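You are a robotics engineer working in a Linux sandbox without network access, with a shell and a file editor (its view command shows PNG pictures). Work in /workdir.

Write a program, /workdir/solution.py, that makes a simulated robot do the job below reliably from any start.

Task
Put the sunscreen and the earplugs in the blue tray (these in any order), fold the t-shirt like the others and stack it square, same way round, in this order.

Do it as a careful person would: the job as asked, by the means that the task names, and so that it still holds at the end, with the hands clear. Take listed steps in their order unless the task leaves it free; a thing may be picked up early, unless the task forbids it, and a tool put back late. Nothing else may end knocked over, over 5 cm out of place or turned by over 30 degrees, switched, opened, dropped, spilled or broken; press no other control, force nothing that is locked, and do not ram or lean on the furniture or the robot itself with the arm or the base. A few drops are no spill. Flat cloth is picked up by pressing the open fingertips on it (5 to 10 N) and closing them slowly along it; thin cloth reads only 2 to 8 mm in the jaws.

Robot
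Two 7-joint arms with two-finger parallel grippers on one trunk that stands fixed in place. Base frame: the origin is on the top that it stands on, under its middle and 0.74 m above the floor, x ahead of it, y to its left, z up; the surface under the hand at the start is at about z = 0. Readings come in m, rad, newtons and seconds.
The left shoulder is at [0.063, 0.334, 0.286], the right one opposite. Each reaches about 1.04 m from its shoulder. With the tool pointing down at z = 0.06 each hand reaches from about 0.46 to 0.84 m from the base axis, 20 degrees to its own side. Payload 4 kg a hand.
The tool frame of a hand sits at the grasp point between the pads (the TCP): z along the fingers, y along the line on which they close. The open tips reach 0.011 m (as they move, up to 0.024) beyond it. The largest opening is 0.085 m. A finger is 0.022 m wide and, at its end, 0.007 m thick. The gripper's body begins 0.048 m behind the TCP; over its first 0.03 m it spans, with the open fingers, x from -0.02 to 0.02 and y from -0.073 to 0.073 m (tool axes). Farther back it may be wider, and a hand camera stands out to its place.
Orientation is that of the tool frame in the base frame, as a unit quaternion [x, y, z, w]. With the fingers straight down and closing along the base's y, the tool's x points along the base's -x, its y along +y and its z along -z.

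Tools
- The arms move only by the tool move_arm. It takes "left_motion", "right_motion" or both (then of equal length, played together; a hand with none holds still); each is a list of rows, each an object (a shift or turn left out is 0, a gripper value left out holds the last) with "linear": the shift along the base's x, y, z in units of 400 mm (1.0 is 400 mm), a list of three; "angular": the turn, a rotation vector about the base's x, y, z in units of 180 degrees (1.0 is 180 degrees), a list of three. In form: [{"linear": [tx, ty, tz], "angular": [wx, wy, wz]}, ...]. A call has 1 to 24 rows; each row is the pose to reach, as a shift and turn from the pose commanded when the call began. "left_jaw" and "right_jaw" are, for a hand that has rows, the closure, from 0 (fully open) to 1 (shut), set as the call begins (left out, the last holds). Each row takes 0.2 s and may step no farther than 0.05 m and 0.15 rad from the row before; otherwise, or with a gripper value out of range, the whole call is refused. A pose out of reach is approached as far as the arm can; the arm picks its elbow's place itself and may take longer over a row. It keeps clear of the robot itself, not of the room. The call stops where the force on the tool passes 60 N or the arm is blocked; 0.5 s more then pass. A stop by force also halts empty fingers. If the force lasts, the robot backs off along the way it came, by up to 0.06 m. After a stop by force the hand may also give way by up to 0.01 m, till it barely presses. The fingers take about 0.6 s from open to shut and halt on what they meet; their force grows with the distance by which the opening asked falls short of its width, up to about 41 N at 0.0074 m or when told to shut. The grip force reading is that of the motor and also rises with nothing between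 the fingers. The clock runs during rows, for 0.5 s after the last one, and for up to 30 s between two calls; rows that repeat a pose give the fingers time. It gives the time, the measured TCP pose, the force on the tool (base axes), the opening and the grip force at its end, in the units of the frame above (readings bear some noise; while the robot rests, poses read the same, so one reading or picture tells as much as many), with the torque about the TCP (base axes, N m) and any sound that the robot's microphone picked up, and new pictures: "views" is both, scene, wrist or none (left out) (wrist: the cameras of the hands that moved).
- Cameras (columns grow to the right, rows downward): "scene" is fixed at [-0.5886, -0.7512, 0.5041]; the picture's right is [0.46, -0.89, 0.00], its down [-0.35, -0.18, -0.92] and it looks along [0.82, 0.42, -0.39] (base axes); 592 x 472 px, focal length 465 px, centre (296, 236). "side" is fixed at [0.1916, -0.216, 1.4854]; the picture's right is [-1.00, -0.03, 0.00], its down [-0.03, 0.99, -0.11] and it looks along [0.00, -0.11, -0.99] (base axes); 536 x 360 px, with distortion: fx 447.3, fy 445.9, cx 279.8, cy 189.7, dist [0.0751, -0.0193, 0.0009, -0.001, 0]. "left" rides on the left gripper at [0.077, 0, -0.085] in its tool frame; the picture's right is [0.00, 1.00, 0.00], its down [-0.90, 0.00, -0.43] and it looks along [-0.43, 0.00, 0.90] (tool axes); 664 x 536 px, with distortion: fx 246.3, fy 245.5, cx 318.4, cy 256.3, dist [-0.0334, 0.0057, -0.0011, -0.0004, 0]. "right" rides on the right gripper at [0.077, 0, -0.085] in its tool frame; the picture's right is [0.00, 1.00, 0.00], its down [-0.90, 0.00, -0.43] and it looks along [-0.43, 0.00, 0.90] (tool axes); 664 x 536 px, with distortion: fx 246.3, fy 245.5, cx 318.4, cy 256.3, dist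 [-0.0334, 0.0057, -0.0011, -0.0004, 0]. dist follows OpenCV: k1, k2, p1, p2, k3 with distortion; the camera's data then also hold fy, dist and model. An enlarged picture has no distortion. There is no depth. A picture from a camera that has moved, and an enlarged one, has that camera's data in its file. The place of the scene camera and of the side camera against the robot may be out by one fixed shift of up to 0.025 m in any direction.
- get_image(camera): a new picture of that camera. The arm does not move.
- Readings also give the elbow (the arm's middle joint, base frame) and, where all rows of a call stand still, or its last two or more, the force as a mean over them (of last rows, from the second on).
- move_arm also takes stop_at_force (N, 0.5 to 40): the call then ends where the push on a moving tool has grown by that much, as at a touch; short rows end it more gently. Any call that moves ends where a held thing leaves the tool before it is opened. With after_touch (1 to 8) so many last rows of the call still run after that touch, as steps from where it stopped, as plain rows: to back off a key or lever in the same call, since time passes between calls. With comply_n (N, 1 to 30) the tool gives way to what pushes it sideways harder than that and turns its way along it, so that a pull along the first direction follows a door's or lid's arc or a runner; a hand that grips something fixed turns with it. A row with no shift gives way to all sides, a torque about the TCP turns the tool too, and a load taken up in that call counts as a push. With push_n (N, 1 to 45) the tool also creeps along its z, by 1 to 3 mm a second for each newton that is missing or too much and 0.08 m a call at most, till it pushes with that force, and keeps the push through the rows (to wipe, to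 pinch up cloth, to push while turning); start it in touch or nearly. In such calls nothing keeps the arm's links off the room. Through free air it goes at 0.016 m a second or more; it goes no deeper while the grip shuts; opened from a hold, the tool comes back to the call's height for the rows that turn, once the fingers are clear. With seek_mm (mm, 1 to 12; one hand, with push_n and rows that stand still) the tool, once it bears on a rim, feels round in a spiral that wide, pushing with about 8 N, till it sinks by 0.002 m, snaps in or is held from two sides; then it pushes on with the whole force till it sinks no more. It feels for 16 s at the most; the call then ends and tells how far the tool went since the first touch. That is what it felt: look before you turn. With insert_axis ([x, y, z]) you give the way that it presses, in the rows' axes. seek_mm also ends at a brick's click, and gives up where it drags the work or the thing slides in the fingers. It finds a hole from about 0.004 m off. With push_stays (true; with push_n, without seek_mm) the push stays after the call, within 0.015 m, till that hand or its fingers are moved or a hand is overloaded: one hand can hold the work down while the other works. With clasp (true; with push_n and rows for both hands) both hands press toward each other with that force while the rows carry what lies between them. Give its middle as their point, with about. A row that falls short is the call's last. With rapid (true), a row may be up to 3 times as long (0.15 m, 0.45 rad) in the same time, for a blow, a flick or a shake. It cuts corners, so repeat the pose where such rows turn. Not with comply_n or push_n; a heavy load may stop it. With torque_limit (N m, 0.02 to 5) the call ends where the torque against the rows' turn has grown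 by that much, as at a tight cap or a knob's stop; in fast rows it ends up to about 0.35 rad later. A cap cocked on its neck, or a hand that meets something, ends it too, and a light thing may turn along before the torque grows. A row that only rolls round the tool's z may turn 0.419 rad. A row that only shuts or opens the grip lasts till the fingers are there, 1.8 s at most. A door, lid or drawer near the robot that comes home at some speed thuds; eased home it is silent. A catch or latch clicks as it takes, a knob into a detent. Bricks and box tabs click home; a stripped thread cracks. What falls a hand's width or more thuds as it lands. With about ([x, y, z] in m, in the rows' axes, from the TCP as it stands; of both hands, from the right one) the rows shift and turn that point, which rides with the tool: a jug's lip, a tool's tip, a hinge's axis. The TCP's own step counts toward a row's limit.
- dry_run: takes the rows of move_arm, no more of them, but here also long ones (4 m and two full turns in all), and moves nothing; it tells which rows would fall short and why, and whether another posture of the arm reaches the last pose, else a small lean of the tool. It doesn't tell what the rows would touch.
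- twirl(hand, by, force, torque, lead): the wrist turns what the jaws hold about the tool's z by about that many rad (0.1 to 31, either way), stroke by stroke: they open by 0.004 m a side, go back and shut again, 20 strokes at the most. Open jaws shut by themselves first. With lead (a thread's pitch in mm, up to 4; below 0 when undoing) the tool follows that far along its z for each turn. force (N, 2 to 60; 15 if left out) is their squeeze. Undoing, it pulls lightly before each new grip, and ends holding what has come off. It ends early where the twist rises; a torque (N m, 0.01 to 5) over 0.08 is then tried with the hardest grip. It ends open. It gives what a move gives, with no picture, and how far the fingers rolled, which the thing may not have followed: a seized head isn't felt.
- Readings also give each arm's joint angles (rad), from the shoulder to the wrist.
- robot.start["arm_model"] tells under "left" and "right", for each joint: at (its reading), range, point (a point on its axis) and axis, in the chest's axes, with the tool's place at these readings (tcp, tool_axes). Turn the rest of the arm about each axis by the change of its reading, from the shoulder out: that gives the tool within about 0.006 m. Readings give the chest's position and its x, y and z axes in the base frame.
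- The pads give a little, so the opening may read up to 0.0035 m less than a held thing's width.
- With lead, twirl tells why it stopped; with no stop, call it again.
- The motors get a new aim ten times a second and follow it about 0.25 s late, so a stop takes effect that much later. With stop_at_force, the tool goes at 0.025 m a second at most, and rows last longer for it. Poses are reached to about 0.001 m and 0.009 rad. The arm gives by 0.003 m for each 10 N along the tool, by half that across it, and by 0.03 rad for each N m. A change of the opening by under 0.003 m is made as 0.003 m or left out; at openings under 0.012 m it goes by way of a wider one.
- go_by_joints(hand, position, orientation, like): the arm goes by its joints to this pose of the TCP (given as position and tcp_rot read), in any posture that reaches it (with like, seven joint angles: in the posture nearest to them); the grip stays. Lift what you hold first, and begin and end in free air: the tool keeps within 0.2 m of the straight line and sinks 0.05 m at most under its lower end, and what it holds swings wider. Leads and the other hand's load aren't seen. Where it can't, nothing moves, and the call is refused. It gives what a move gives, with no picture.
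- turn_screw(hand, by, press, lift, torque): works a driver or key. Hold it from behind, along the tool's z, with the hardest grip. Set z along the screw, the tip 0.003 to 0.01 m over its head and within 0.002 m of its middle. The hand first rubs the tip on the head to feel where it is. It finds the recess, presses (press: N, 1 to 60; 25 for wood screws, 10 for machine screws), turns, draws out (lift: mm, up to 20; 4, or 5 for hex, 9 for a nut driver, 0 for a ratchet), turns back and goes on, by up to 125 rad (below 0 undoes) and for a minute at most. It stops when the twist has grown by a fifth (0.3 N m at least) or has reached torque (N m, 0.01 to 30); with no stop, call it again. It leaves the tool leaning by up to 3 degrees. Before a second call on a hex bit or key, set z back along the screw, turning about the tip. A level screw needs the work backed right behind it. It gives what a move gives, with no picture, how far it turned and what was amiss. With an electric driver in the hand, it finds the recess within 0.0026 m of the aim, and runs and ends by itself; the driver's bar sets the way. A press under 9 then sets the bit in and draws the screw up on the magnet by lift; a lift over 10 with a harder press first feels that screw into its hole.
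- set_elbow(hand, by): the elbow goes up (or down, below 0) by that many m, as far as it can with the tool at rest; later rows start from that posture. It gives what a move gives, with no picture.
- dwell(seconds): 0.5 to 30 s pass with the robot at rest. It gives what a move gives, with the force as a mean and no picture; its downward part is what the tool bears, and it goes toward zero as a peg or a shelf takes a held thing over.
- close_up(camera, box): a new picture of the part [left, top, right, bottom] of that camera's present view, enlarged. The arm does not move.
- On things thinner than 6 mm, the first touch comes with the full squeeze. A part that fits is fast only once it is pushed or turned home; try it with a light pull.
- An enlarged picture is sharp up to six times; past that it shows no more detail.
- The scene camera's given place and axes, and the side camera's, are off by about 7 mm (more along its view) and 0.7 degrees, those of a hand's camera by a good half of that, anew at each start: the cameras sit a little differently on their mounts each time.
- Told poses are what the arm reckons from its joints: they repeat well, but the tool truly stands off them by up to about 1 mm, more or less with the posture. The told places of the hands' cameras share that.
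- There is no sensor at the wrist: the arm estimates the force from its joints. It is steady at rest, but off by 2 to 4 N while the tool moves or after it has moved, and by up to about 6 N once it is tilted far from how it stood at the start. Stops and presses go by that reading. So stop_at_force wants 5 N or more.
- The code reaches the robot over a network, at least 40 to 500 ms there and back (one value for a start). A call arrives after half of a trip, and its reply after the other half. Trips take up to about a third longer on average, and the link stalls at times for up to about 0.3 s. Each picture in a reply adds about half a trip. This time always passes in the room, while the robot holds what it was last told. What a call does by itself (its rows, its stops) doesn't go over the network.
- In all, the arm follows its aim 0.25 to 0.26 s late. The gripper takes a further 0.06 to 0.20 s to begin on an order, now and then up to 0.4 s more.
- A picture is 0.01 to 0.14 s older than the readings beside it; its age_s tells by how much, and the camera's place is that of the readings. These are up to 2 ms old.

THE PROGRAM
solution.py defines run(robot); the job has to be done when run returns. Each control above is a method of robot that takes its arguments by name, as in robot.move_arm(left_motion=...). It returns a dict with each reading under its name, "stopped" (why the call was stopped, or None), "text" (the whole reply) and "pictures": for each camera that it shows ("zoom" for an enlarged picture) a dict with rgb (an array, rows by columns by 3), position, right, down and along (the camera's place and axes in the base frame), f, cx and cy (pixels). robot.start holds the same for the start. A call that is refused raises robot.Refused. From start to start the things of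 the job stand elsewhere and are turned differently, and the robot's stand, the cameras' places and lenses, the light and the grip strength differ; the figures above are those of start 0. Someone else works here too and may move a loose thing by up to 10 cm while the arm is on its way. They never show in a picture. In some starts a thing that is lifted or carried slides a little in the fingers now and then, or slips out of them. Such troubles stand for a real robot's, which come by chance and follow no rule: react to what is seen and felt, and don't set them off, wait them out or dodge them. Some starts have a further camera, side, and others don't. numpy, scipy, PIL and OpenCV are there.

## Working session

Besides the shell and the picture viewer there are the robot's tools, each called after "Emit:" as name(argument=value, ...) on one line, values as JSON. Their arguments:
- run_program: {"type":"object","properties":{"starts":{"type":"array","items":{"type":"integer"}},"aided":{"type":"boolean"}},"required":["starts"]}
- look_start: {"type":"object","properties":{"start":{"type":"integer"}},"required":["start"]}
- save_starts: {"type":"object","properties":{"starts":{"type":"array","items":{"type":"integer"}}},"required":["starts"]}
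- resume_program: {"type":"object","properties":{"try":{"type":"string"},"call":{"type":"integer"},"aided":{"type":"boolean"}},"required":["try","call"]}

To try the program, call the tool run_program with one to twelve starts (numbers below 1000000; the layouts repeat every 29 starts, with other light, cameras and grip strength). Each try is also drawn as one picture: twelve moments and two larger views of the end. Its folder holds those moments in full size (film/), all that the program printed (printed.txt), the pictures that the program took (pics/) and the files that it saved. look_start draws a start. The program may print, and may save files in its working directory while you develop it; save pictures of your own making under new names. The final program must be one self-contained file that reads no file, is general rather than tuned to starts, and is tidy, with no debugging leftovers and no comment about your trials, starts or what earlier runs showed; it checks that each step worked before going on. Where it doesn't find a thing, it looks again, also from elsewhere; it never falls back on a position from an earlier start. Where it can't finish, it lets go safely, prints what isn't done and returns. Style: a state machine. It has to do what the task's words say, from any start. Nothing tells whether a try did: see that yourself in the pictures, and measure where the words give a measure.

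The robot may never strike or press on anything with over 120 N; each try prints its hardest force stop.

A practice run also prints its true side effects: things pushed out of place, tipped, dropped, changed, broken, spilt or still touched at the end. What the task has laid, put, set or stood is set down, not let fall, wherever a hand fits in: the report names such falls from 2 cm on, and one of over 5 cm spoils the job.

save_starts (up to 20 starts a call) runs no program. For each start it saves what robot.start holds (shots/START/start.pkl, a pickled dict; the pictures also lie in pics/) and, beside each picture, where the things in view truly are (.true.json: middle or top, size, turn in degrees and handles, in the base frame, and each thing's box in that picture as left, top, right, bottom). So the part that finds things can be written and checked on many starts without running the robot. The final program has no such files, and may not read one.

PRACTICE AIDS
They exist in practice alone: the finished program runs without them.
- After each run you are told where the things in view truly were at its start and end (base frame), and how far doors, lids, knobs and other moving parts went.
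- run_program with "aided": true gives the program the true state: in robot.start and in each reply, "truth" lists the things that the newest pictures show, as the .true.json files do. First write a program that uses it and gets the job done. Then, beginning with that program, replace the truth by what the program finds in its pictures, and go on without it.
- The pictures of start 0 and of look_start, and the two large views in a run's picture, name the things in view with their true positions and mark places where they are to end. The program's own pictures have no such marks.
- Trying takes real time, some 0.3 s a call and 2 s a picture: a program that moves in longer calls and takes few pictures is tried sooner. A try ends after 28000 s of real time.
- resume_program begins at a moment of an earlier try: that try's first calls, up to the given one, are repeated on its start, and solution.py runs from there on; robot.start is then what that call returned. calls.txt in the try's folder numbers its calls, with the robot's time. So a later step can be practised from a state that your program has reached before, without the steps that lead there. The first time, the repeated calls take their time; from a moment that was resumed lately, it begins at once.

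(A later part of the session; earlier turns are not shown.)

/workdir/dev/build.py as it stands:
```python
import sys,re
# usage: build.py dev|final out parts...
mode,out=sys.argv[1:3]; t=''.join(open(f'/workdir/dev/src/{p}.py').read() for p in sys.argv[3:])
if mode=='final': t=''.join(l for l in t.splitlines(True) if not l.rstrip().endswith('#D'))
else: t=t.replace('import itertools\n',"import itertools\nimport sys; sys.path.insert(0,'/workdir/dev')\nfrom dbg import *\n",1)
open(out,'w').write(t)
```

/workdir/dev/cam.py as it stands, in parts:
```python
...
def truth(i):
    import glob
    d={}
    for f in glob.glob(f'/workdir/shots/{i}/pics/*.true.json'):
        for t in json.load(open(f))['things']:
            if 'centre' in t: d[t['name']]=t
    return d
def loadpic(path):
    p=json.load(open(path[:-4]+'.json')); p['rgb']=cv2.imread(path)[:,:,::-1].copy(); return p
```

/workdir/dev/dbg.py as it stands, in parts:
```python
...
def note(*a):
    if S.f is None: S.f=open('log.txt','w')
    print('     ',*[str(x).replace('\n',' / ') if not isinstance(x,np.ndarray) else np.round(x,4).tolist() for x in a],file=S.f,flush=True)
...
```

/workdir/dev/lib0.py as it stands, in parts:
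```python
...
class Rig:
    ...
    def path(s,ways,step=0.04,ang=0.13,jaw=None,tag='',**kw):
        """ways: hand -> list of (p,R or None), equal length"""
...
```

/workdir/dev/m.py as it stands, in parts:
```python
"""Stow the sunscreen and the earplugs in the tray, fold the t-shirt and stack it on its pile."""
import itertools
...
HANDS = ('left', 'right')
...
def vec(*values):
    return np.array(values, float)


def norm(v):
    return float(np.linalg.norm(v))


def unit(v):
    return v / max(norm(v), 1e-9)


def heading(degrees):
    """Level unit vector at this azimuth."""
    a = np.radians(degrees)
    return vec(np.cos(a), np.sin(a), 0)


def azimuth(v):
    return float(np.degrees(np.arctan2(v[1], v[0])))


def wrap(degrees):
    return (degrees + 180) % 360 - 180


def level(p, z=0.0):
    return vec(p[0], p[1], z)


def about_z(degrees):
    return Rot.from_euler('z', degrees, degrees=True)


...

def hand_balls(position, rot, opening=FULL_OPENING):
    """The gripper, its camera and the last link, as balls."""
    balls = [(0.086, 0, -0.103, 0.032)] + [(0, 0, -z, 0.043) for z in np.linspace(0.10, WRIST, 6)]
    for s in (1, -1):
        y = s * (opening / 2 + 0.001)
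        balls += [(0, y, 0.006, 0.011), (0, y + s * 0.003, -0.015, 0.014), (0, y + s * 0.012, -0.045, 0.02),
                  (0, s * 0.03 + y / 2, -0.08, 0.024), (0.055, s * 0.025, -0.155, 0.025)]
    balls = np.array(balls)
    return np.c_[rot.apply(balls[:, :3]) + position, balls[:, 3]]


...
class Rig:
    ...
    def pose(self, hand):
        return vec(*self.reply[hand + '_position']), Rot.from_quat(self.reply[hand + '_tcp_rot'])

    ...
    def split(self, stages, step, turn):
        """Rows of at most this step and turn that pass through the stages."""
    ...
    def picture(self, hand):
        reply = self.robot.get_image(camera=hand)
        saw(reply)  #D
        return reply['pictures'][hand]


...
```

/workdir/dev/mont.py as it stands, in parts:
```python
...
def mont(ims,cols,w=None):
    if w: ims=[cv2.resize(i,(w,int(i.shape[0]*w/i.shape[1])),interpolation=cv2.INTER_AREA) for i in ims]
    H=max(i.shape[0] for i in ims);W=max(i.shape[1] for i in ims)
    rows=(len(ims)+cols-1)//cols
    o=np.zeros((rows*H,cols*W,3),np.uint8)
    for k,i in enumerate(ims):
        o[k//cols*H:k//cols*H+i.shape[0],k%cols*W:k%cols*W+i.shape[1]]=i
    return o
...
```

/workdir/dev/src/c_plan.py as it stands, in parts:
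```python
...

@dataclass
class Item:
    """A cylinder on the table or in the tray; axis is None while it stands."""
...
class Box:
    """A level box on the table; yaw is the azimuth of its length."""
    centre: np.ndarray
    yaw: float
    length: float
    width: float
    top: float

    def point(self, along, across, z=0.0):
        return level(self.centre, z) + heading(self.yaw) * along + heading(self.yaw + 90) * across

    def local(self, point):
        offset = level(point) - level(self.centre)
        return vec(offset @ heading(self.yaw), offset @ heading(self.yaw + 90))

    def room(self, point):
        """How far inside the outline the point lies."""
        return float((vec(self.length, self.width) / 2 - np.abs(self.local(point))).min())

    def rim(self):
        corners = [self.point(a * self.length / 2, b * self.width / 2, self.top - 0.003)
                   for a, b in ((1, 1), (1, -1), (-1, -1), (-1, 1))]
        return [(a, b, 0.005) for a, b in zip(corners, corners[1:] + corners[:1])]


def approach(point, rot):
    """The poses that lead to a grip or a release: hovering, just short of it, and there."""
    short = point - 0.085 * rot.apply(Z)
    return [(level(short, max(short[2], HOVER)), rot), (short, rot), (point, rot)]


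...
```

View /workdir/dev/o.png

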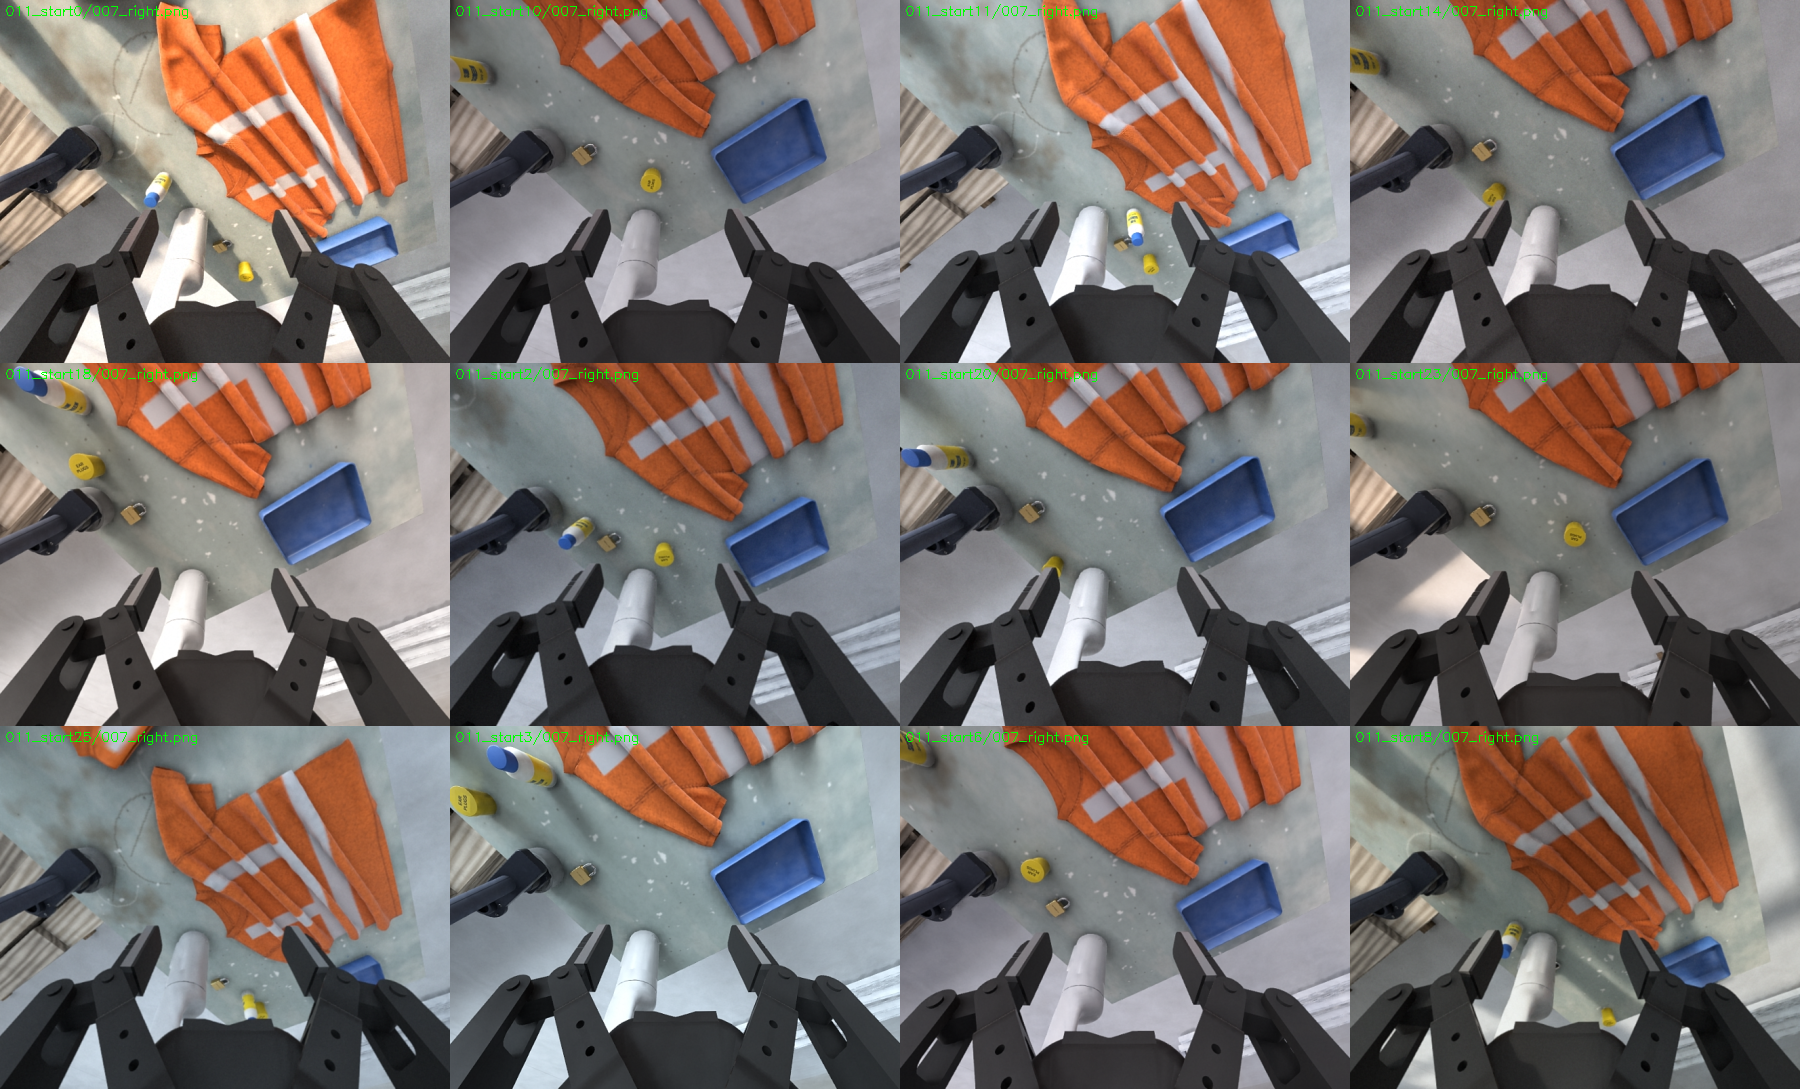

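```bash
cd /workdir/dev; python - <<'E'
import re
t=open('src/c_plan.py').read()
i=t.index('@dataclass\nclass Item'); j=t.index('def approach')
t=t[:i]+t[j:]
open('src/c_plan.py','w').write(t)
E
cat > src/b_see.py <<'E'


# ---------------------------------------------------------------- the things

@dataclass
class Kind:
    """A round thing: parts are (colour, from, to, radius at from, radius at to) along its axis."""
    name: str
    radius: float
    length: float
    parts: tuple


SUNSCREEN = Kind('sunscreen', 0.021, 0.112, (('plain', 0, 0.012, 0.02, 0.021), ('yellow', 0.012, 0.064, 0.021, 0.021),
                                             ('plain', 0.064, 0.09, 0.021, 0.019), ('blue', 0.092, 0.112, 0.0145, 0.0145)))
EARPLUGS = Kind('earplugs', 0.0255, 0.046, (('yellow', 0, 0.046, 0.021, 0.0255),))


@dataclass
class Item:
    kind: Kind
    centre: np.ndarray
    axis: np.ndarray
    score: float = 0.0

    def stands(self):
        return self.axis[2] > 0.5

    def height(self):
        """Of its centre over what it rests on."""
        return self.kind.length / 2 if self.stands() else self.kind.radius

    def capsule(self):
        half = self.axis * (self.kind.length - self.kind.radius) / 2
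        return self.centre - half, self.centre + half, self.kind.radius + 0.003

    def grip_point(self):
        return self.centre + Z * max(self.height() - 0.038, 0.009)


@dataclass
class Box:
    """A level box on the table; yaw is the azimuth of its length."""
    centre: np.ndarray
    yaw: float
    length: float
    width: float
    top: float

    def point(self, along, across, z=0.0):
        return level(self.centre, z) + heading(self.yaw) * along + heading(self.yaw + 90) * across

    def local(self, points):
        return (points[..., :2] - self.centre[:2]) @ np.c_[heading(self.yaw)[:2], heading(self.yaw + 90)[:2]]

    def room(self, points):
        """How far inside the outline the points lie."""
        return (vec(self.length, self.width) / 2 - np.abs(self.local(points))).min(-1)

    def rim(self):
        corners = [self.point(a * self.length / 2, b * self.width / 2, self.top - 0.003)
                   for a, b in ((1, 1), (1, -1), (-1, -1), (-1, 1))]
        return [(a, b, 0.005) for a, b in zip(corners, corners[1:] + corners[:1])]


# ---------------------------------------------------------------- seeing

CELL = 0.002
GRID = np.stack(np.meshgrid(np.arange(-0.12, 0.78, CELL), np.arange(-1.05, 1.1, CELL), [0.0], indexing='ij'), -1)[:, :, 0]


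class View:
    """A picture from a hand's camera, taken with the fingers open; mount corrects the camera's told pose."""

    def __init__(self, hand, picture, mount):
        self.hand, self.rgb = hand, np.ascontiguousarray(picture['rgb'])
        self.told = vec(*picture['position']), np.array([picture[k] for k in ('right', 'down', 'along')], float)
        self.focal = vec(picture['f'], picture.get('fy') or picture['f'])
        self.middle = vec(picture['cx'], picture['cy'])
        self.dist = vec(*(picture.get('dist') or (0,) * 5))
        self.place(mount)
        rows, columns = np.indices(self.rgb.shape[:2])
        x, y = np.abs(columns - self.middle[0]) / self.focal[0], (rows - self.middle[1]) / self.focal[1]
        self.free = (y < 0.14 + 0.7 * np.maximum(x - 0.52, 0)) | ((x < 0.35) & (y < 0.66))
        hue, saturation, value = cv2.split(cv2.cvtColor(self.rgb.astype(np.float32) / 255, cv2.COLOR_RGB2HSV))
        self.masks = {'orange': ((hue < 34) | (hue > 350)) & (saturation > 0.46) & (value > 0.13),
                      'yellow': (hue > 40) & (hue < 68) & (saturation > 0.56) & (value > 0.2),
                      'blue': (hue > 205) & (hue < 240) & (saturation > 0.33) & (value > 0.26),
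                      'plain': (saturation < 0.33) & (value > 0.22)}

    def place(self, mount):
        position, axes = self.told
        self.position, self.axes = position + mount[:3] @ axes, Rot.from_rotvec(mount[3:]).as_matrix() @ axes

    def project(self, points):
        local = (points - self.position) @ self.axes.T
        x, y = np.moveaxis(local[..., :2] / np.maximum(local[..., 2:], 1e-3), -1, 0)
        k1, k2, p1, p2, k3 = self.dist
        r2 = x * x + y * y
        gain = 1 + r2 * (k1 + r2 * (k2 + r2 * k3))
        bent = np.stack([x * gain + 2 * p1 * x * y + p2 * (r2 + 2 * x * x),
                         y * gain + p1 * (r2 + 2 * y * y) + 2 * p2 * x * y], -1)
        return np.where((r2 < 4)[..., None], bent * self.focal + self.middle, -1000).astype(np.float32)

    def on_plane(self, pixels, z):
        """Where the rays through the pixels meet the level z."""
        ideal = (np.asarray(pixels, float).reshape(-1, 1, 2) - self.middle) / self.focal
        rays = np.c_[cv2.undistortPoints(ideal, np.eye(3), self.dist)[:, 0], np.ones(len(ideal))] @ self.axes
        return self.position + rays * ((z - self.position[2]) / np.minimum(rays[:, 2:], -1e-3))

    def sample(self, image, points):
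        return cv2.remap(image.astype(np.float32), self.project(points), None, cv2.INTER_LINEAR)

    def steepness(self, points):
        """The sine of the angle at which the camera sees the points; 0 where it doesn't."""
        rays = self.position - points
        return rays[..., 2] / np.linalg.norm(rays, axis=-1) * (self.sample(self.free, points) > 0.99)


def top_map(views, colour, z):
    """Where the level z shows this colour, each cell taken from the view that sees it most steeply."""
    points = GRID + Z * z
    steepness = np.array([view.steepness(points) for view in views])
    shown = np.array([view.sample(view.masks[colour], points) > 0.5 for view in views])
    return np.take_along_axis(shown, steepness.argmax(0)[None], 0)[0] & (steepness.max(0) > 0.45)


def patches(mask, least_area):
    """The connected patches of a top map, largest first, as arrays of points."""
    _, labels, stats, _ = cv2.connectedComponentsWithStats(mask.astype(np.uint8), connectivity=4)
    areas = stats[1:, cv2.CC_STAT_AREA] * CELL ** 2
    return [GRID[labels == i + 1] for i in np.argsort(-areas) if areas[i] >= least_area]


def table_marks(view):
    """The fine pattern of the bare table from above, and where it can be used."""
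    grey = view.sample(cv2.cvtColor(view.rgb, cv2.COLOR_RGB2GRAY), GRID)
    bare = (view.sample(view.masks['plain'], GRID) > 0.9) & (view.steepness(GRID) > 0.65)
    pattern = cv2.GaussianBlur(grey, None, 1.0) - cv2.GaussianBlur(grey, None, 3.5)
    return pattern, cv2.erode(bare.astype(np.uint8), np.ones((23, 23), np.uint8))


def match_marks(first, second, half=9, search=9):
    """Pairs of grid places at which two views show the same mark."""
    usable = first[1] & second[1]
    usable[:half + search + 1] = usable[-half - search - 1:] = 0
    usable[:, :half + search + 1] = usable[:, -half - search - 1:] = 0
    corners = cv2.goodFeaturesToTrack(first[0], 40, 0.01, 12, mask=usable, blockSize=7)
    pairs = []
    for column, row in [] if corners is None else corners[:, 0].astype(int):
        patch, window = (image[row - r:row + r + 1, column - r:column + r + 1]
                         for image, r in ((first[0], half), (second[0], half + search)))
        fit = cv2.matchTemplate(window, patch, cv2.TM_CCOEFF_NORMED)
        i, j = np.unravel_index(fit.argmax(), fit.shape)
        if fit[i, j] > 0.75 and 0 < min(i, j) and max(i, j) < 2 * search:
            peak = [(a - c) / (2 * (a - 2 * b + c) - 1e-9) for a, b, c in (fit[i - 1:i + 2, j], fit[i, j - 1:j + 2])]
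            pairs.append((GRID[row, column], GRID[row, column] + CELL * vec(i - search + peak[0], j - search + peak[1], 0)))
    return np.array(pairs).reshape(-1, 2, 3)


def calibrate(views):
    """How each camera sits on its mount, from the marks on the table that several views show."""
    marks, ties = [table_marks(view) for view in views], []
    for (i, a), (j, b) in itertools.combinations(enumerate(views), 2):
        pairs = match_marks(marks[i], marks[j])
        if len(pairs):
            ties.append((a, a.project(pairs[:, 0]), b, b.project(pairs[:, 1])))
    spread = np.tile([0.004] * 3 + [0.007] * 3, 2)

    def misfit(guess):
        for view in views:
            view.place((guess * spread).reshape(2, 6)[HANDS.index(view.hand)])
        gaps = [(a.on_plane(u, 0) - b.on_plane(v, 0))[:, :2].ravel() / 0.001 for a, u, b, v in ties]
        return np.concatenate(gaps + [guess])

    guess = np.zeros(12)
    for scale in (4.0, 1.5):
        guess = least_squares(misfit, guess, loss='cauchy', f_scale=scale, diff_step=1e-3).x
    rest = misfit(guess)  #D
    note('calibrate', len(rest) // 2, np.round(np.percentile(np.abs(rest), [50, 80]), 2), np.round(guess, 1))  #D
    misfit(guess)
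    return dict(zip(HANDS, (guess * spread).reshape(2, 6)))
E
cat > tcal.py <<'E'
import sys,glob,time; sys.path.insert(0,'/workdir/dev')
import m; from m import *; import cam; from mont import mont
m.note=print
def load(d,lo=2,hi=10,mounts=None):
    fs=sorted(glob.glob(d+'/pics/*_left.png')+glob.glob(d+'/pics/*_right.png'))[lo:hi]
    return [View(h:=('left' if 'left' in f else 'right'),cam.loadpic(f),mounts[h] if mounts else np.zeros(6)) for f in fs]
if __name__=='__main__':
  import pickle; M={}
  for d in sorted(glob.glob('/workdir/runs/011_*')):
    t0=time.time(); vs=load(d); M[d]=calibrate(vs); print(d,round(time.time()-t0,1))
  pickle.dump(M,open('/workdir/dev/mounts.pkl','wb'))
  ims=[]
  for v in vs[4:6]:
    im=v.rgb[:,:,::-1].copy(); im[~v.free]//=2; im[~v.free,1]+=40; ims.append(im)
  cv2.imwrite('/workdir/dev/o.png',mont(ims,2))
E
python build.py dev m.py a_base b_see c_plan; python tcal.py
```

```text
calibrate 590 [0.51 1.1 ] [-0.7  0.8 -0.3  0.9 -0.3 -0.5  0.2 -1.7 -0.9  0.7 -0.4  0.6]
/workdir/runs/011_start0 2.6
calibrate 510 [0.49 1.12] [ 0.3 -0.4  0.4 -0.2  1.  -0.7 -0.  -0.7 -0.5 -1.3  0.9 -0.9]
/workdir/runs/011_start10 2.2
calibrate 561 [0.45 0.92] [ 0.6  0.8  0.4  0.8  0.4 -0.2  0.3  0.5 -0.7 -0.2  0.5 -0.2]
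/workdir/runs/011_start11 2.0
calibrate 430 [0.52 1.11] [ 0.   0.4  1.3 -0.9 -0.8  1.7 -0.4 -0.1 -1.  -0.   0.1  0. ]
/workdir/runs/011_start14 1.9
calibrate 434 [0.5 1.1] [ 0.2 -0.8 -0.6 -0.4  0.7 -0.3  0.7 -0.5 -1.9 -0.1  0.7  0.7]
/workdir/runs/011_start18 1.9
calibrate 466 [0.58 1.25] [-0.4 -0.1  1.3 -0.   0.1 -0.6  1.   0.5 -0.8  0.2 -0.1  0. ]
/workdir/runs/011_start2 2.1
calibrate 354 [0.59 1.2 ] [-0.6  0.3 -1.5  0.1 -0.1  0.4 -0.5 -0.3  0.2  1.3 -0.  -0.2]
/workdir/runs/011_start20 2.0
calibrate 386 [0.39 0.9 ] [-0.2  1.5  2.4  0.3 -0.2 -0.5 -0.1 -0.5  1.4 -0.9  1.4 -0.5]
/workdir/runs/011_start23 1.9
calibrate 565 [0.5  1.16] [ 0.8  0.2  0.6 -0.6 -0.2 -1.1 -1.   0.3  0.7  0.4 -0.1  0.6]
/workdir/runs/011_start25 1.8
calibrate 475 [0.44 0.92] [-1.3  0.4  0.2  0.3  0.6  0.  -1.2  0.3 -0.3  1.4 -0.7  0.6]
/workdir/runs/011_start3 1.7
calibrate 549 [0.45 0.95] [-0.5 -0.6 -1.   0.5  0.5 -1.3  0.9 -0.1  1.  -1.  -0.3 -0.7]
/workdir/runs/011_start6 1.8
calibrate 485 [0.61 1.36] [ 1.3 -0.5 -0.3  0.  -0.   0.2  0.9  0.7  0.5 -0.5 -0.  -0.5]
/workdir/runs/011_start8 1.7
```

View /workdir/dev/o.png

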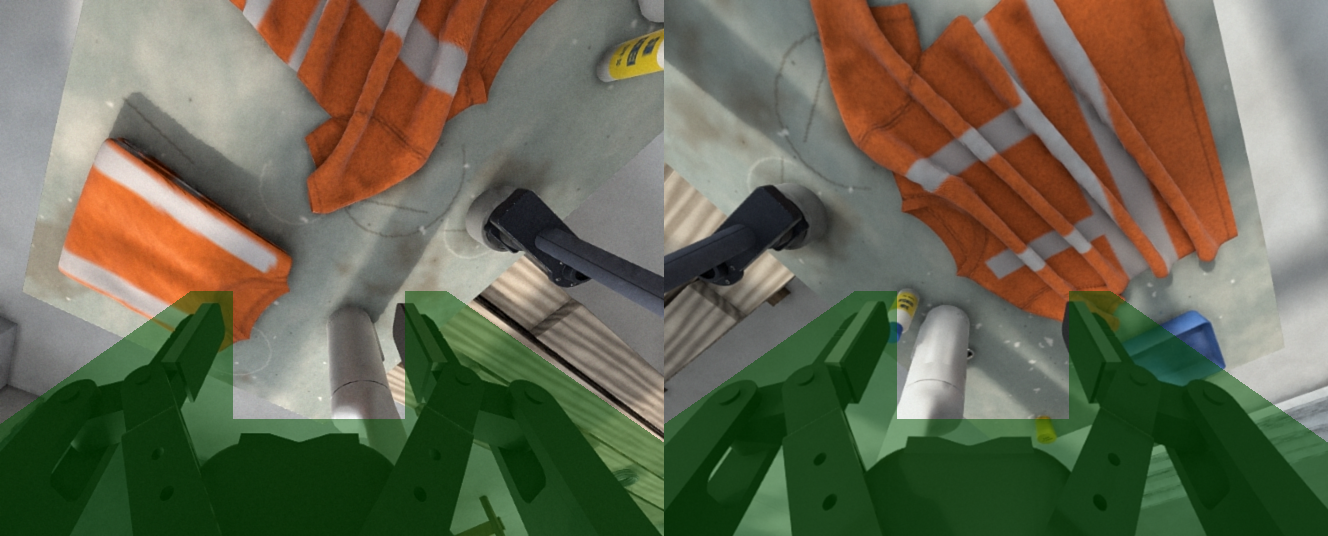

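```bash
cd /workdir/dev; python - <<'E'
t=open('src/b_see.py').read()
t=t.replace("""        rows, columns = np.indices(self.rgb.shape[:2])
        x, y = np.abs(columns - self.middle[0]) / self.focal[0], (rows - self.middle[1]) / self.focal[1]
        self.free = (y < 0.14 + 0.7 * np.maximum(x - 0.52, 0)) | ((x < 0.35) & (y < 0.66))
""","""        rows, columns = np.indices(self.rgb.shape[:2])
        grasp_point = self.project(self.told[0] + vec(0, 0.0327, 0.11) @ self.told[1])
        x, y = np.abs(columns - grasp_point[0]) / self.focal[0], (rows - grasp_point[1]) / self.focal[1]
        self.free = (y < 0.72 * np.maximum(x - 0.46, 0) - 0.13) | ((x < 0.33) & (y < 0.38))
""")
t=t.replace("""                      'plain': (saturation < 0.33) & (value > 0.22)}
""","""                      'plain': (saturation < 0.33) & (value > 0.22)}
        self.masks['yellow'] = closed(self.masks['yellow'], 7)
""")
t=t.replace("""

class View:""","""

def closed(mask, size):
    return cv2.morphologyEx(mask.astype(np.uint8), cv2.MORPH_CLOSE, np.ones((size, size), np.uint8)) > 0


class View:""")
t+='''

def overlap(view, item):
    """Pixels on which the picture agrees with the item, pixels in question, and the shift that would align them."""
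    first = unit(np.cross(item.axis, vec(0.1, 0.1, 1) if not item.stands() else X))
    ring = np.array([np.cos(a) * first + np.sin(a) * np.cross(item.axis, first) for a in np.arange(12) * np.pi / 6])
    foot = item.centre - item.axis * item.kind.length / 2
    parts = sorted(item.kind.parts, key=lambda part: -norm(foot + item.axis * part[1] - view.position))
    outlines = view.project(np.array([np.r_[foot + item.axis * a + ring * ra, foot + item.axis * b + ring * rb]
                                      for _, a, b, ra, rb in parts]))
    low, high = outlines.min((0, 1)), outlines.max((0, 1))
    if (low < 0).any() or (high > view.rgb.shape[1::-1]).any():
        return 0, 0, np.zeros(3)
    margin = 0.25 * (high - low).min() + 2
    low, high = np.maximum(low - margin, 0).astype(int), (high + margin).astype(int)
    window = np.s_[low[1]:high[1], low[0]:high[0]]
    free = view.free[window]
    drawn = np.zeros(free.shape, np.uint8)
    for part, outline in zip(parts, outlines):
        hull = np.round(cv2.convexHull(outline) * 8 - low * 8).astype(np.int32)
        cv2.fillConvexPoly(drawn, hull, ('plain', 'yellow', 'blue').index(part[0]), shift=3)
    label, cap, yellow = (drawn == 1) & free, (drawn == 2) & free, view.masks['yellow'][window] & free
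    agreed = (label & yellow).sum() + (cap & view.masks['blue'][window]).sum()
    shift = np.zeros(3)
    if label.any() and yellow.any():
        seen, shown = view.on_plane([np.argwhere(m).mean(0)[::-1] + low for m in (yellow, label)], item.centre[2])
        shift = seen - shown
    return agreed, (label | yellow).sum() + cap.sum(), shift


def rated(item, views):
    counts = np.array([overlap(view, item)[:2] for view in views], float)
    item.score = counts[:, 0].sum() / (counts[:, 1].sum() + 40)
    return item


def guesses(kind, view):
    """The item laid over each yellow spot of the picture, standing and lying."""
    _, _, stats, centres = cv2.connectedComponentsWithStats((view.masks['yellow'] & view.free).astype(np.uint8))
    for spot in view.on_plane(centres, 0.03)[1:][stats[1:, cv2.CC_STAT_AREA] > 25]:
        if GRID[0, 0, 0] < spot[0] < GRID[-1, 0, 0] and abs(spot[1]) < GRID[0, -1, 1]:
            for axis in [Z] + [heading(a) for a in range(0, 360, 24 if kind.length > 0.08 else 72)]:
                item = Item(kind, spot, axis)
                item.centre = level(spot, item.height())
                for _ in range(2):
                    item.centre = item.centre + overlap(view, item)[2]
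                yield item


def find_item(kind, views):
    """The pose of the item that suits the views best, or None."""
    found = [rated(item, views) for view in views for item in guesses(kind, view)]
    if not found:
        return None
    best = max(found, key=lambda item: item.score + 0.04 * item.stands())
    for step in (0.004, 0.002, 0.001):
        moves = [(s * step * d, 0) for s in (1, -1) for d in (X, Y, Z)[:2 + (len(views) > 1)]]
        moves += [] if best.stands() else [(0, 1500 * step), (0, -1500 * step)]
        for _ in range(8):
            near = [Item(kind, best.centre + shift, about_z(turn).apply(best.axis)) for shift, turn in moves]
            better = max((rated(item, views) for item in near if -0.001 < item.centre[2] - item.height() < 0.04),
                         key=lambda item: item.score)
            if better.score <= best.score + 0.002:
                break
            best = better
    return best if best.score > 0.5 else None


def box_round(points, top, toward):
    """The least rectangle round the points; its length runs about along toward."""
    centre, size, angle = cv2.minAreaRect(points[:, :2].astype(np.float32))
    quarter = max(range(4), key=lambda k: heading(angle + 90 * k) @ toward)
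    return Box(level(centre), wrap(angle + 90 * quarter), size[quarter % 2] + CELL, size[1 - quarter % 2] + CELL, top)


def find_tray(views):
    """What is blue both at the table's level and at the rim's."""
    for points in patches(closed(top_map(views, 'blue', 0.0) & top_map(views, 'blue', 0.038), 9), 0.018):
        tray = box_round(points, 0.04, X)
        if tray.width > tray.length:
            tray = box_round(points, 0.04, Y)
        if 0.19 < tray.length < 0.26 and 0.14 < tray.width < 0.21:
            return tray
    return None


def find_collar(points, toward):
    """The collar's two tips, at the end of the cloth that lies toward this side; None if they don't show."""
    hull = cv2.approxPolyDP(cv2.convexHull(points[:, :2].astype(np.float32)), 0.0025, True)[:, 0]
    hull, end, best = np.c_[hull, np.zeros(len(hull))], (points @ toward).max(), None
    for a, b in zip(hull, np.roll(hull, 1, axis=0)):
        along, middle = unit(b - a), (a + b) / 2
        if 0.11 < norm(b - a) < 0.19 and abs(along @ toward) < 0.35 and middle @ toward > end - 0.03:
            offsets = points - middle
            depth = np.linalg.norm(offsets[np.abs(offsets @ along) < 0.03], axis=1).min()
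            if depth > 0.005 and (best is None or depth > best[0]):
                best = depth, a, b
    return best and best[1:]


def cloth_level(views, points):
    """The height at which the views agree on the pattern of the cloth at these points."""
    def discord(z):
        raised = points[None] + Z * z
        seen = np.array([view.steepness(raised)[0] > 0.6 for view in views])
        shown = np.array([view.sample(view.masks['orange'], raised)[0] for view in views])
        mean = (shown * seen).sum(0) / np.maximum(seen.sum(0), 1)
        return ((shown - mean) ** 2 * seen).sum() / max(np.maximum(seen.sum(0) - 1, 0).sum(), 1)
    return min(np.arange(0.006, 0.12, 0.002), key=discord)


def find_pile(views):
    """The folded shirts: a box whose length runs from the collar to the fold."""
    for points in patches(top_map(views, 'orange', 0.03), 0.04):
        rough = box_round(points, 0.03, X)
        if 0.3 < rough.length < 0.45 and 0.22 < rough.width < 0.35:
            top = cloth_level(views, GRID[::3, ::3][rough.room(GRID[::3, ::3]) > 0.012])
            return folded_at(views, rough, top)
    return None


def folded_at(views, rough, top):
    """The outline of the folded cloth that lies about at rough, at this height."""
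    near = [p for p in patches(top_map(views, 'orange', top), 0.0002) if rough.room(p.mean(0)) > -0.01]
    return box_round(np.concatenate(near), top, heading(rough.yaw)) if near else None


def loose_cloth(views, pile):
    """The points of all orange cloth beside the pile."""
    found = patches(top_map(views, 'orange', 0.002) & (pile.room(GRID) < -0.025), 0.0015)
    return np.concatenate(found) if found else None


@dataclass
class Shirt:
    """A spread shirt: its right hem corner, the middle of its collar tips, and its own axes."""
    corner: np.ndarray
    collar: np.ndarray
    across: np.ndarray
    hemward: np.ndarray
    points: np.ndarray


def find_shirt(views, pile):
    points = loose_cloth(views, pile)
    if points is None:
        return None
    hull = cv2.approxPolyDP(cv2.convexHull(points[:, :2].astype(np.float32)), 0.01, True)[:, 0]
    a, b = max(zip(hull, np.roll(hull, 1, axis=0)), key=lambda e: abs(e[0][1] - e[1][1]) + 2 * min(e[0][0], e[1][0]))
    right, left = sorted((level(a), level(b)), key=lambda p: p[1])
    across = unit(left - right)
    hemward = np.cross(across, Z)
    u, v = (points - right) @ across, (points - right) @ hemward
    stations = np.arange(0.03, 0.3, 0.01)
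    slope, offset = np.polyfit(stations, [v[np.abs(u - s) < 0.005].max(initial=-1) for s in stations], 1)
    right, across = right + hemward * offset, unit(across + hemward * slope)
    hemward = np.cross(across, Z)
    u, v = (points - right) @ across, (points - right) @ hemward
    tips = find_collar(points, -hemward)
    if tips is None or abs(slope) > 0.15:
        return None
    return Shirt(right + across * u[v > -0.02].min(), (tips[0] + tips[1]) / 2, across, hemward, points)
'''
open('src/b_see.py','w').write(t)
E
cat > tsee.py <<'E'
from tcal import *
import pickle,re
M=pickle.load(open('/workdir/dev/mounts.pkl','rb')); ims=[]
for d in sorted(M):
    i=int(d.split('start')[1]); vs=load(d,mounts=M[d]); T=cam.truth(i%29)
    tr=eval([l for l in open(d+'/log.txt') if "{'" in l][0])
    t0=time.time(); out=[]
    for k in (SUNSCREEN,EARPLUGS):
        it=find_item(k,vs); out.append(f'{k.name[:3]} '+(f'{np.round((it.centre-tr[k.name])*1000).tolist()} {it.score:.2f} {it.stands()}' if it else 'NONE'))
    t1=time.time()
    tray=find_tray(vs); out.append(f'tray {np.round((tray.centre-tr["blue tray"])[:2]*1000)} {tray.yaw:.1f} {tray.length:.3f} {tray.width:.3f}')
    p=find_pile(vs); out.append(f'pile {np.round((p.centre-tr["folded orange t-shirt"])[:2]*1000)} {p.yaw:.1f} {p.length:.3f} {p.width:.3f} {p.top:.3f}')
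    s=find_shirt(vs,p); S_=T['orange t-shirt']; hr,hl=np.array(S_['own_corners'][:2]); u=unit(level(hl-hr)); v=np.cross(u,Z)
    f=lambda d:np.round(vec(d@u,d@v)*1000)
    out.append(f'hem {f(s.corner-hr)} col {f(s.collar-S_["neck"])} {azimuth(s.across)-azimuth(u):.1f}' if s else 'NOSHIRT')
    print(i,' | '.join(out),f'{t1-t0:.1f} {time.time()-t1:.1f}')
    ims.append((top_map(vs,'orange',0.002)[::-1,::-1,None]*vec(0,100,255)+top_map(vs,'blue',0.02)[::-1,::-1,None]*vec(255,0,0)).astype(np.uint8)[::2,::2].copy())
cv2.imwrite('/workdir/dev/o.png',mont(ims,3))
E
python build.py dev m.py a_base b_see c_plan; python tsee.py
```

```text
0 sun [-21.0, -433.0, -35.0] 0.60 False | ear [1.0, 1.0, 0.0] 0.89 True | tray [ 2. -1.] 0.0 0.222 0.172 | pile [ 3. -3.] 1.5 0.361 0.294 0.036 | hem [0. 2.] col [132.  -2.] -4.6 1.3 4.1
10 sun [-3.0, 3.0, 0.0] 0.60 True | ear [-1.0, 3.0, -0.0] 0.82 True | tray [-0.  3.] 0.0 0.222 0.168 | pile [-4. -7.] 4.2 0.354 0.282 0.036 | hem [102.  26.] col [  5. -19.] 1.3 1.5 4.5
11 sun [-2.0, 2.0, 0.0] 0.58 True | ear [-1.0, 3.0, 1.0] 0.84 True | tray [-1.  1.] -0.7 0.225 0.175 | pile [-2. -3.] 5.2 0.359 0.291 0.036 | hem [ 0. -3.] col [135.  -3.] -4.9 1.2 4.2
14 sun [-4.0, 4.0, 2.0] 0.61 True | ear [-1.0, 1.0, 0.0] 0.89 True | tray [1. 1.] -1.0 0.221 0.168 | pile [ 4. -3.] 0.0 0.354 0.280 0.036 | hem [-1. -0.] col [  3. -20.] -4.6 1.2 4.2
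18 sun [-2.0, 0.0, 0.0] 0.56 True | ear [0.0, -1.0, 0.0] 0.80 True | tray [ 1. -2.] 0.0 0.220 0.166 | pile [ 4. -8.] -8.7 0.359 0.284 0.036 | hem [-1.  1.] col [  1. -21.] -4.7 1.8 4.4
2 sun [-3.0, 0.0, 0.0] 0.72 True | ear [-3.0, 2.0, -1.0] 0.83 True | tray [-0.  5.] 0.0 0.222 0.172 | pile [1. 3.] 9.5 0.358 0.281 0.036 | hem [ 4. -1.] col [  3. -21.] -4.3 1.4 4.2
20 sun [-3.0, 1.0, 0.0] 0.67 True | ear [1.0, 2.0, 2.0] 0.67 True | tray [2. 3.] 0.0 0.222 0.172 | pile [ 7. -0.] -1.8 0.360 0.281 0.036 | hem [0. 3.] col [  4. -20.] -4.1 1.2 4.2
23 sun [-3.0, 2.0, 0.0] 0.61 True | ear [-2.0, -1.0, 0.0] 0.84 True | tray [-1.  1.] 0.0 0.220 0.168 | pile [  2. -11.] 11.4 0.355 0.283 0.036 | hem [-2. -0.] col [  1. -19.] -4.6 1.3 4.6
25 sun [-11.0, -91.0, -35.0] 0.57 False | ear [3.0, -0.0, 0.0] 0.74 True | tray [ 3. -1.] 0.8 0.224 0.174 | pile [3. 4.] 5.4 0.365 0.295 0.034 | hem [3. 5.] col [  4. -18.] -3.7 0.9 4.4
3 sun [-1.0, 2.0, 0.0] 0.63 True | ear [-1.0, 4.0, 0.0] 0.76 True | tray [-0.  3.] 0.0 0.222 0.172 | pile [ 6. -2.] 6.0 0.356 0.281 0.036 | hem [2. 0.] col [  4. -20.] -4.5 1.7 4.8
6 sun [-5.0, -1.0, -0.0] 0.65 True | ear [-1.0, 0.0, 0.0] 0.86 True | tray [-0.  1.] 0.0 0.222 0.168 | pile [ 0. -9.] 2.8 0.360 0.283 0.036 | hem [-0. -1.] col [  2. -21.] -4.6 1.4 5.0
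8 sun [9.0, -527.0, -31.0] 0.61 False | ear [-2.0, 2.0, 0.0] 0.85 True | tray [-1.  0.] 0.0 0.220 0.174 | pile [ 1. -4.] -2.7 0.359 0.293 0.036 | hem [ 0. -2.] col [  2. -20.] -4.8 2.1 4.4
```

View /workdir/dev/o.png

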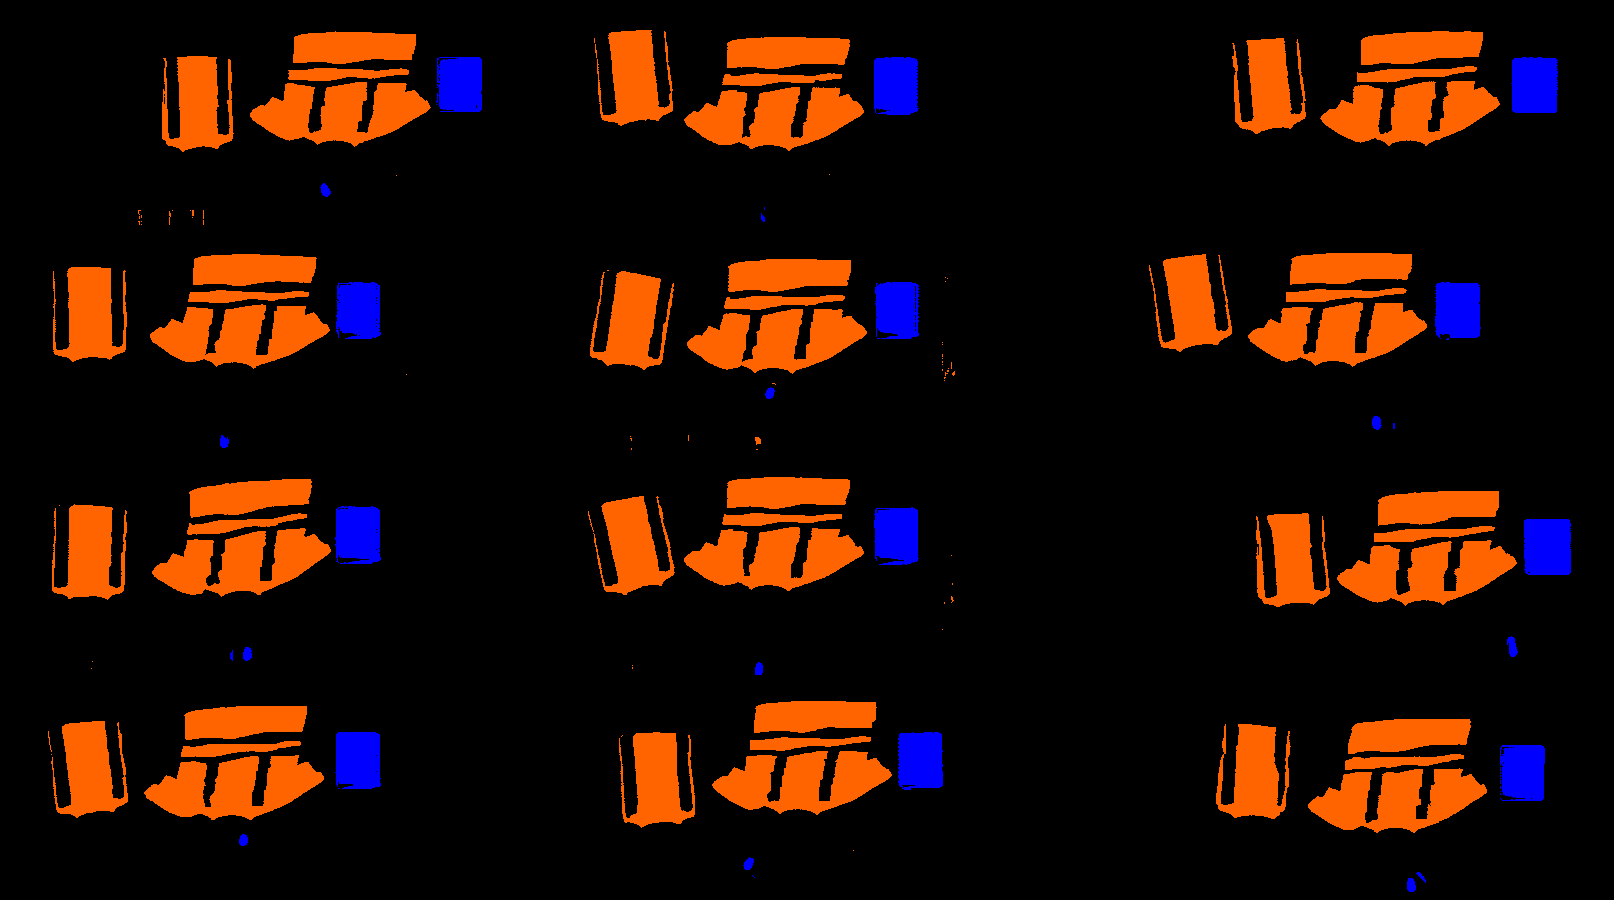

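```bash
cd /workdir/dev; cat > tb.py <<'E'
from tcal import *
import pickle
M=pickle.load(open('/workdir/dev/mounts.pkl','rb')); ims=[]
for d in sorted(M)[:6]:
    vs=load(d,2,12,mounts=M[d]); tr=eval([l for l in open(d+'/log.txt') if "{'" in l][0]); c=vec(*tr['sunscreen'])
    n=0
    for v in sorted(vs,key=lambda v:norm(v.position-c)):
        if v.steepness(c[None,None])[0,0]<=0: continue
        # resample on the vertical plane facing the camera
        f=unit(level(v.position-c)); r=np.cross(Z,f)
        A,B=np.meshgrid(np.arange(-0.05,0.05,0.0005),np.arange(0.17,-0.03,-0.0005))
        P=level(c)+A[...,None]*r+B[...,None]*Z+f*np.sqrt(np.maximum(0.021**2-A**2,0))[...,None]
        im=v.sample(v.rgb[:,:,::-1],P).astype(np.uint8); y=v.sample(v.masks['yellow'],P)>0.5
        cs,_=cv2.findContours(y.astype(np.uint8),cv2.RETR_LIST,cv2.CHAIN_APPROX_NONE); cv2.drawContours(im,cs,-1,(0,0,255),1)
        for z in np.arange(0,0.121,0.02): cv2.line(im,(0,int((0.17-z)/0.0005)),(20,int((0.17-z)/0.0005)),(0,255,0))
        ims.append(im); n+=1
        if n==4: break
cv2.imwrite('/workdir/dev/o.png',mont(ims,8))
E
python tb.py
```

```text
(no output)
```

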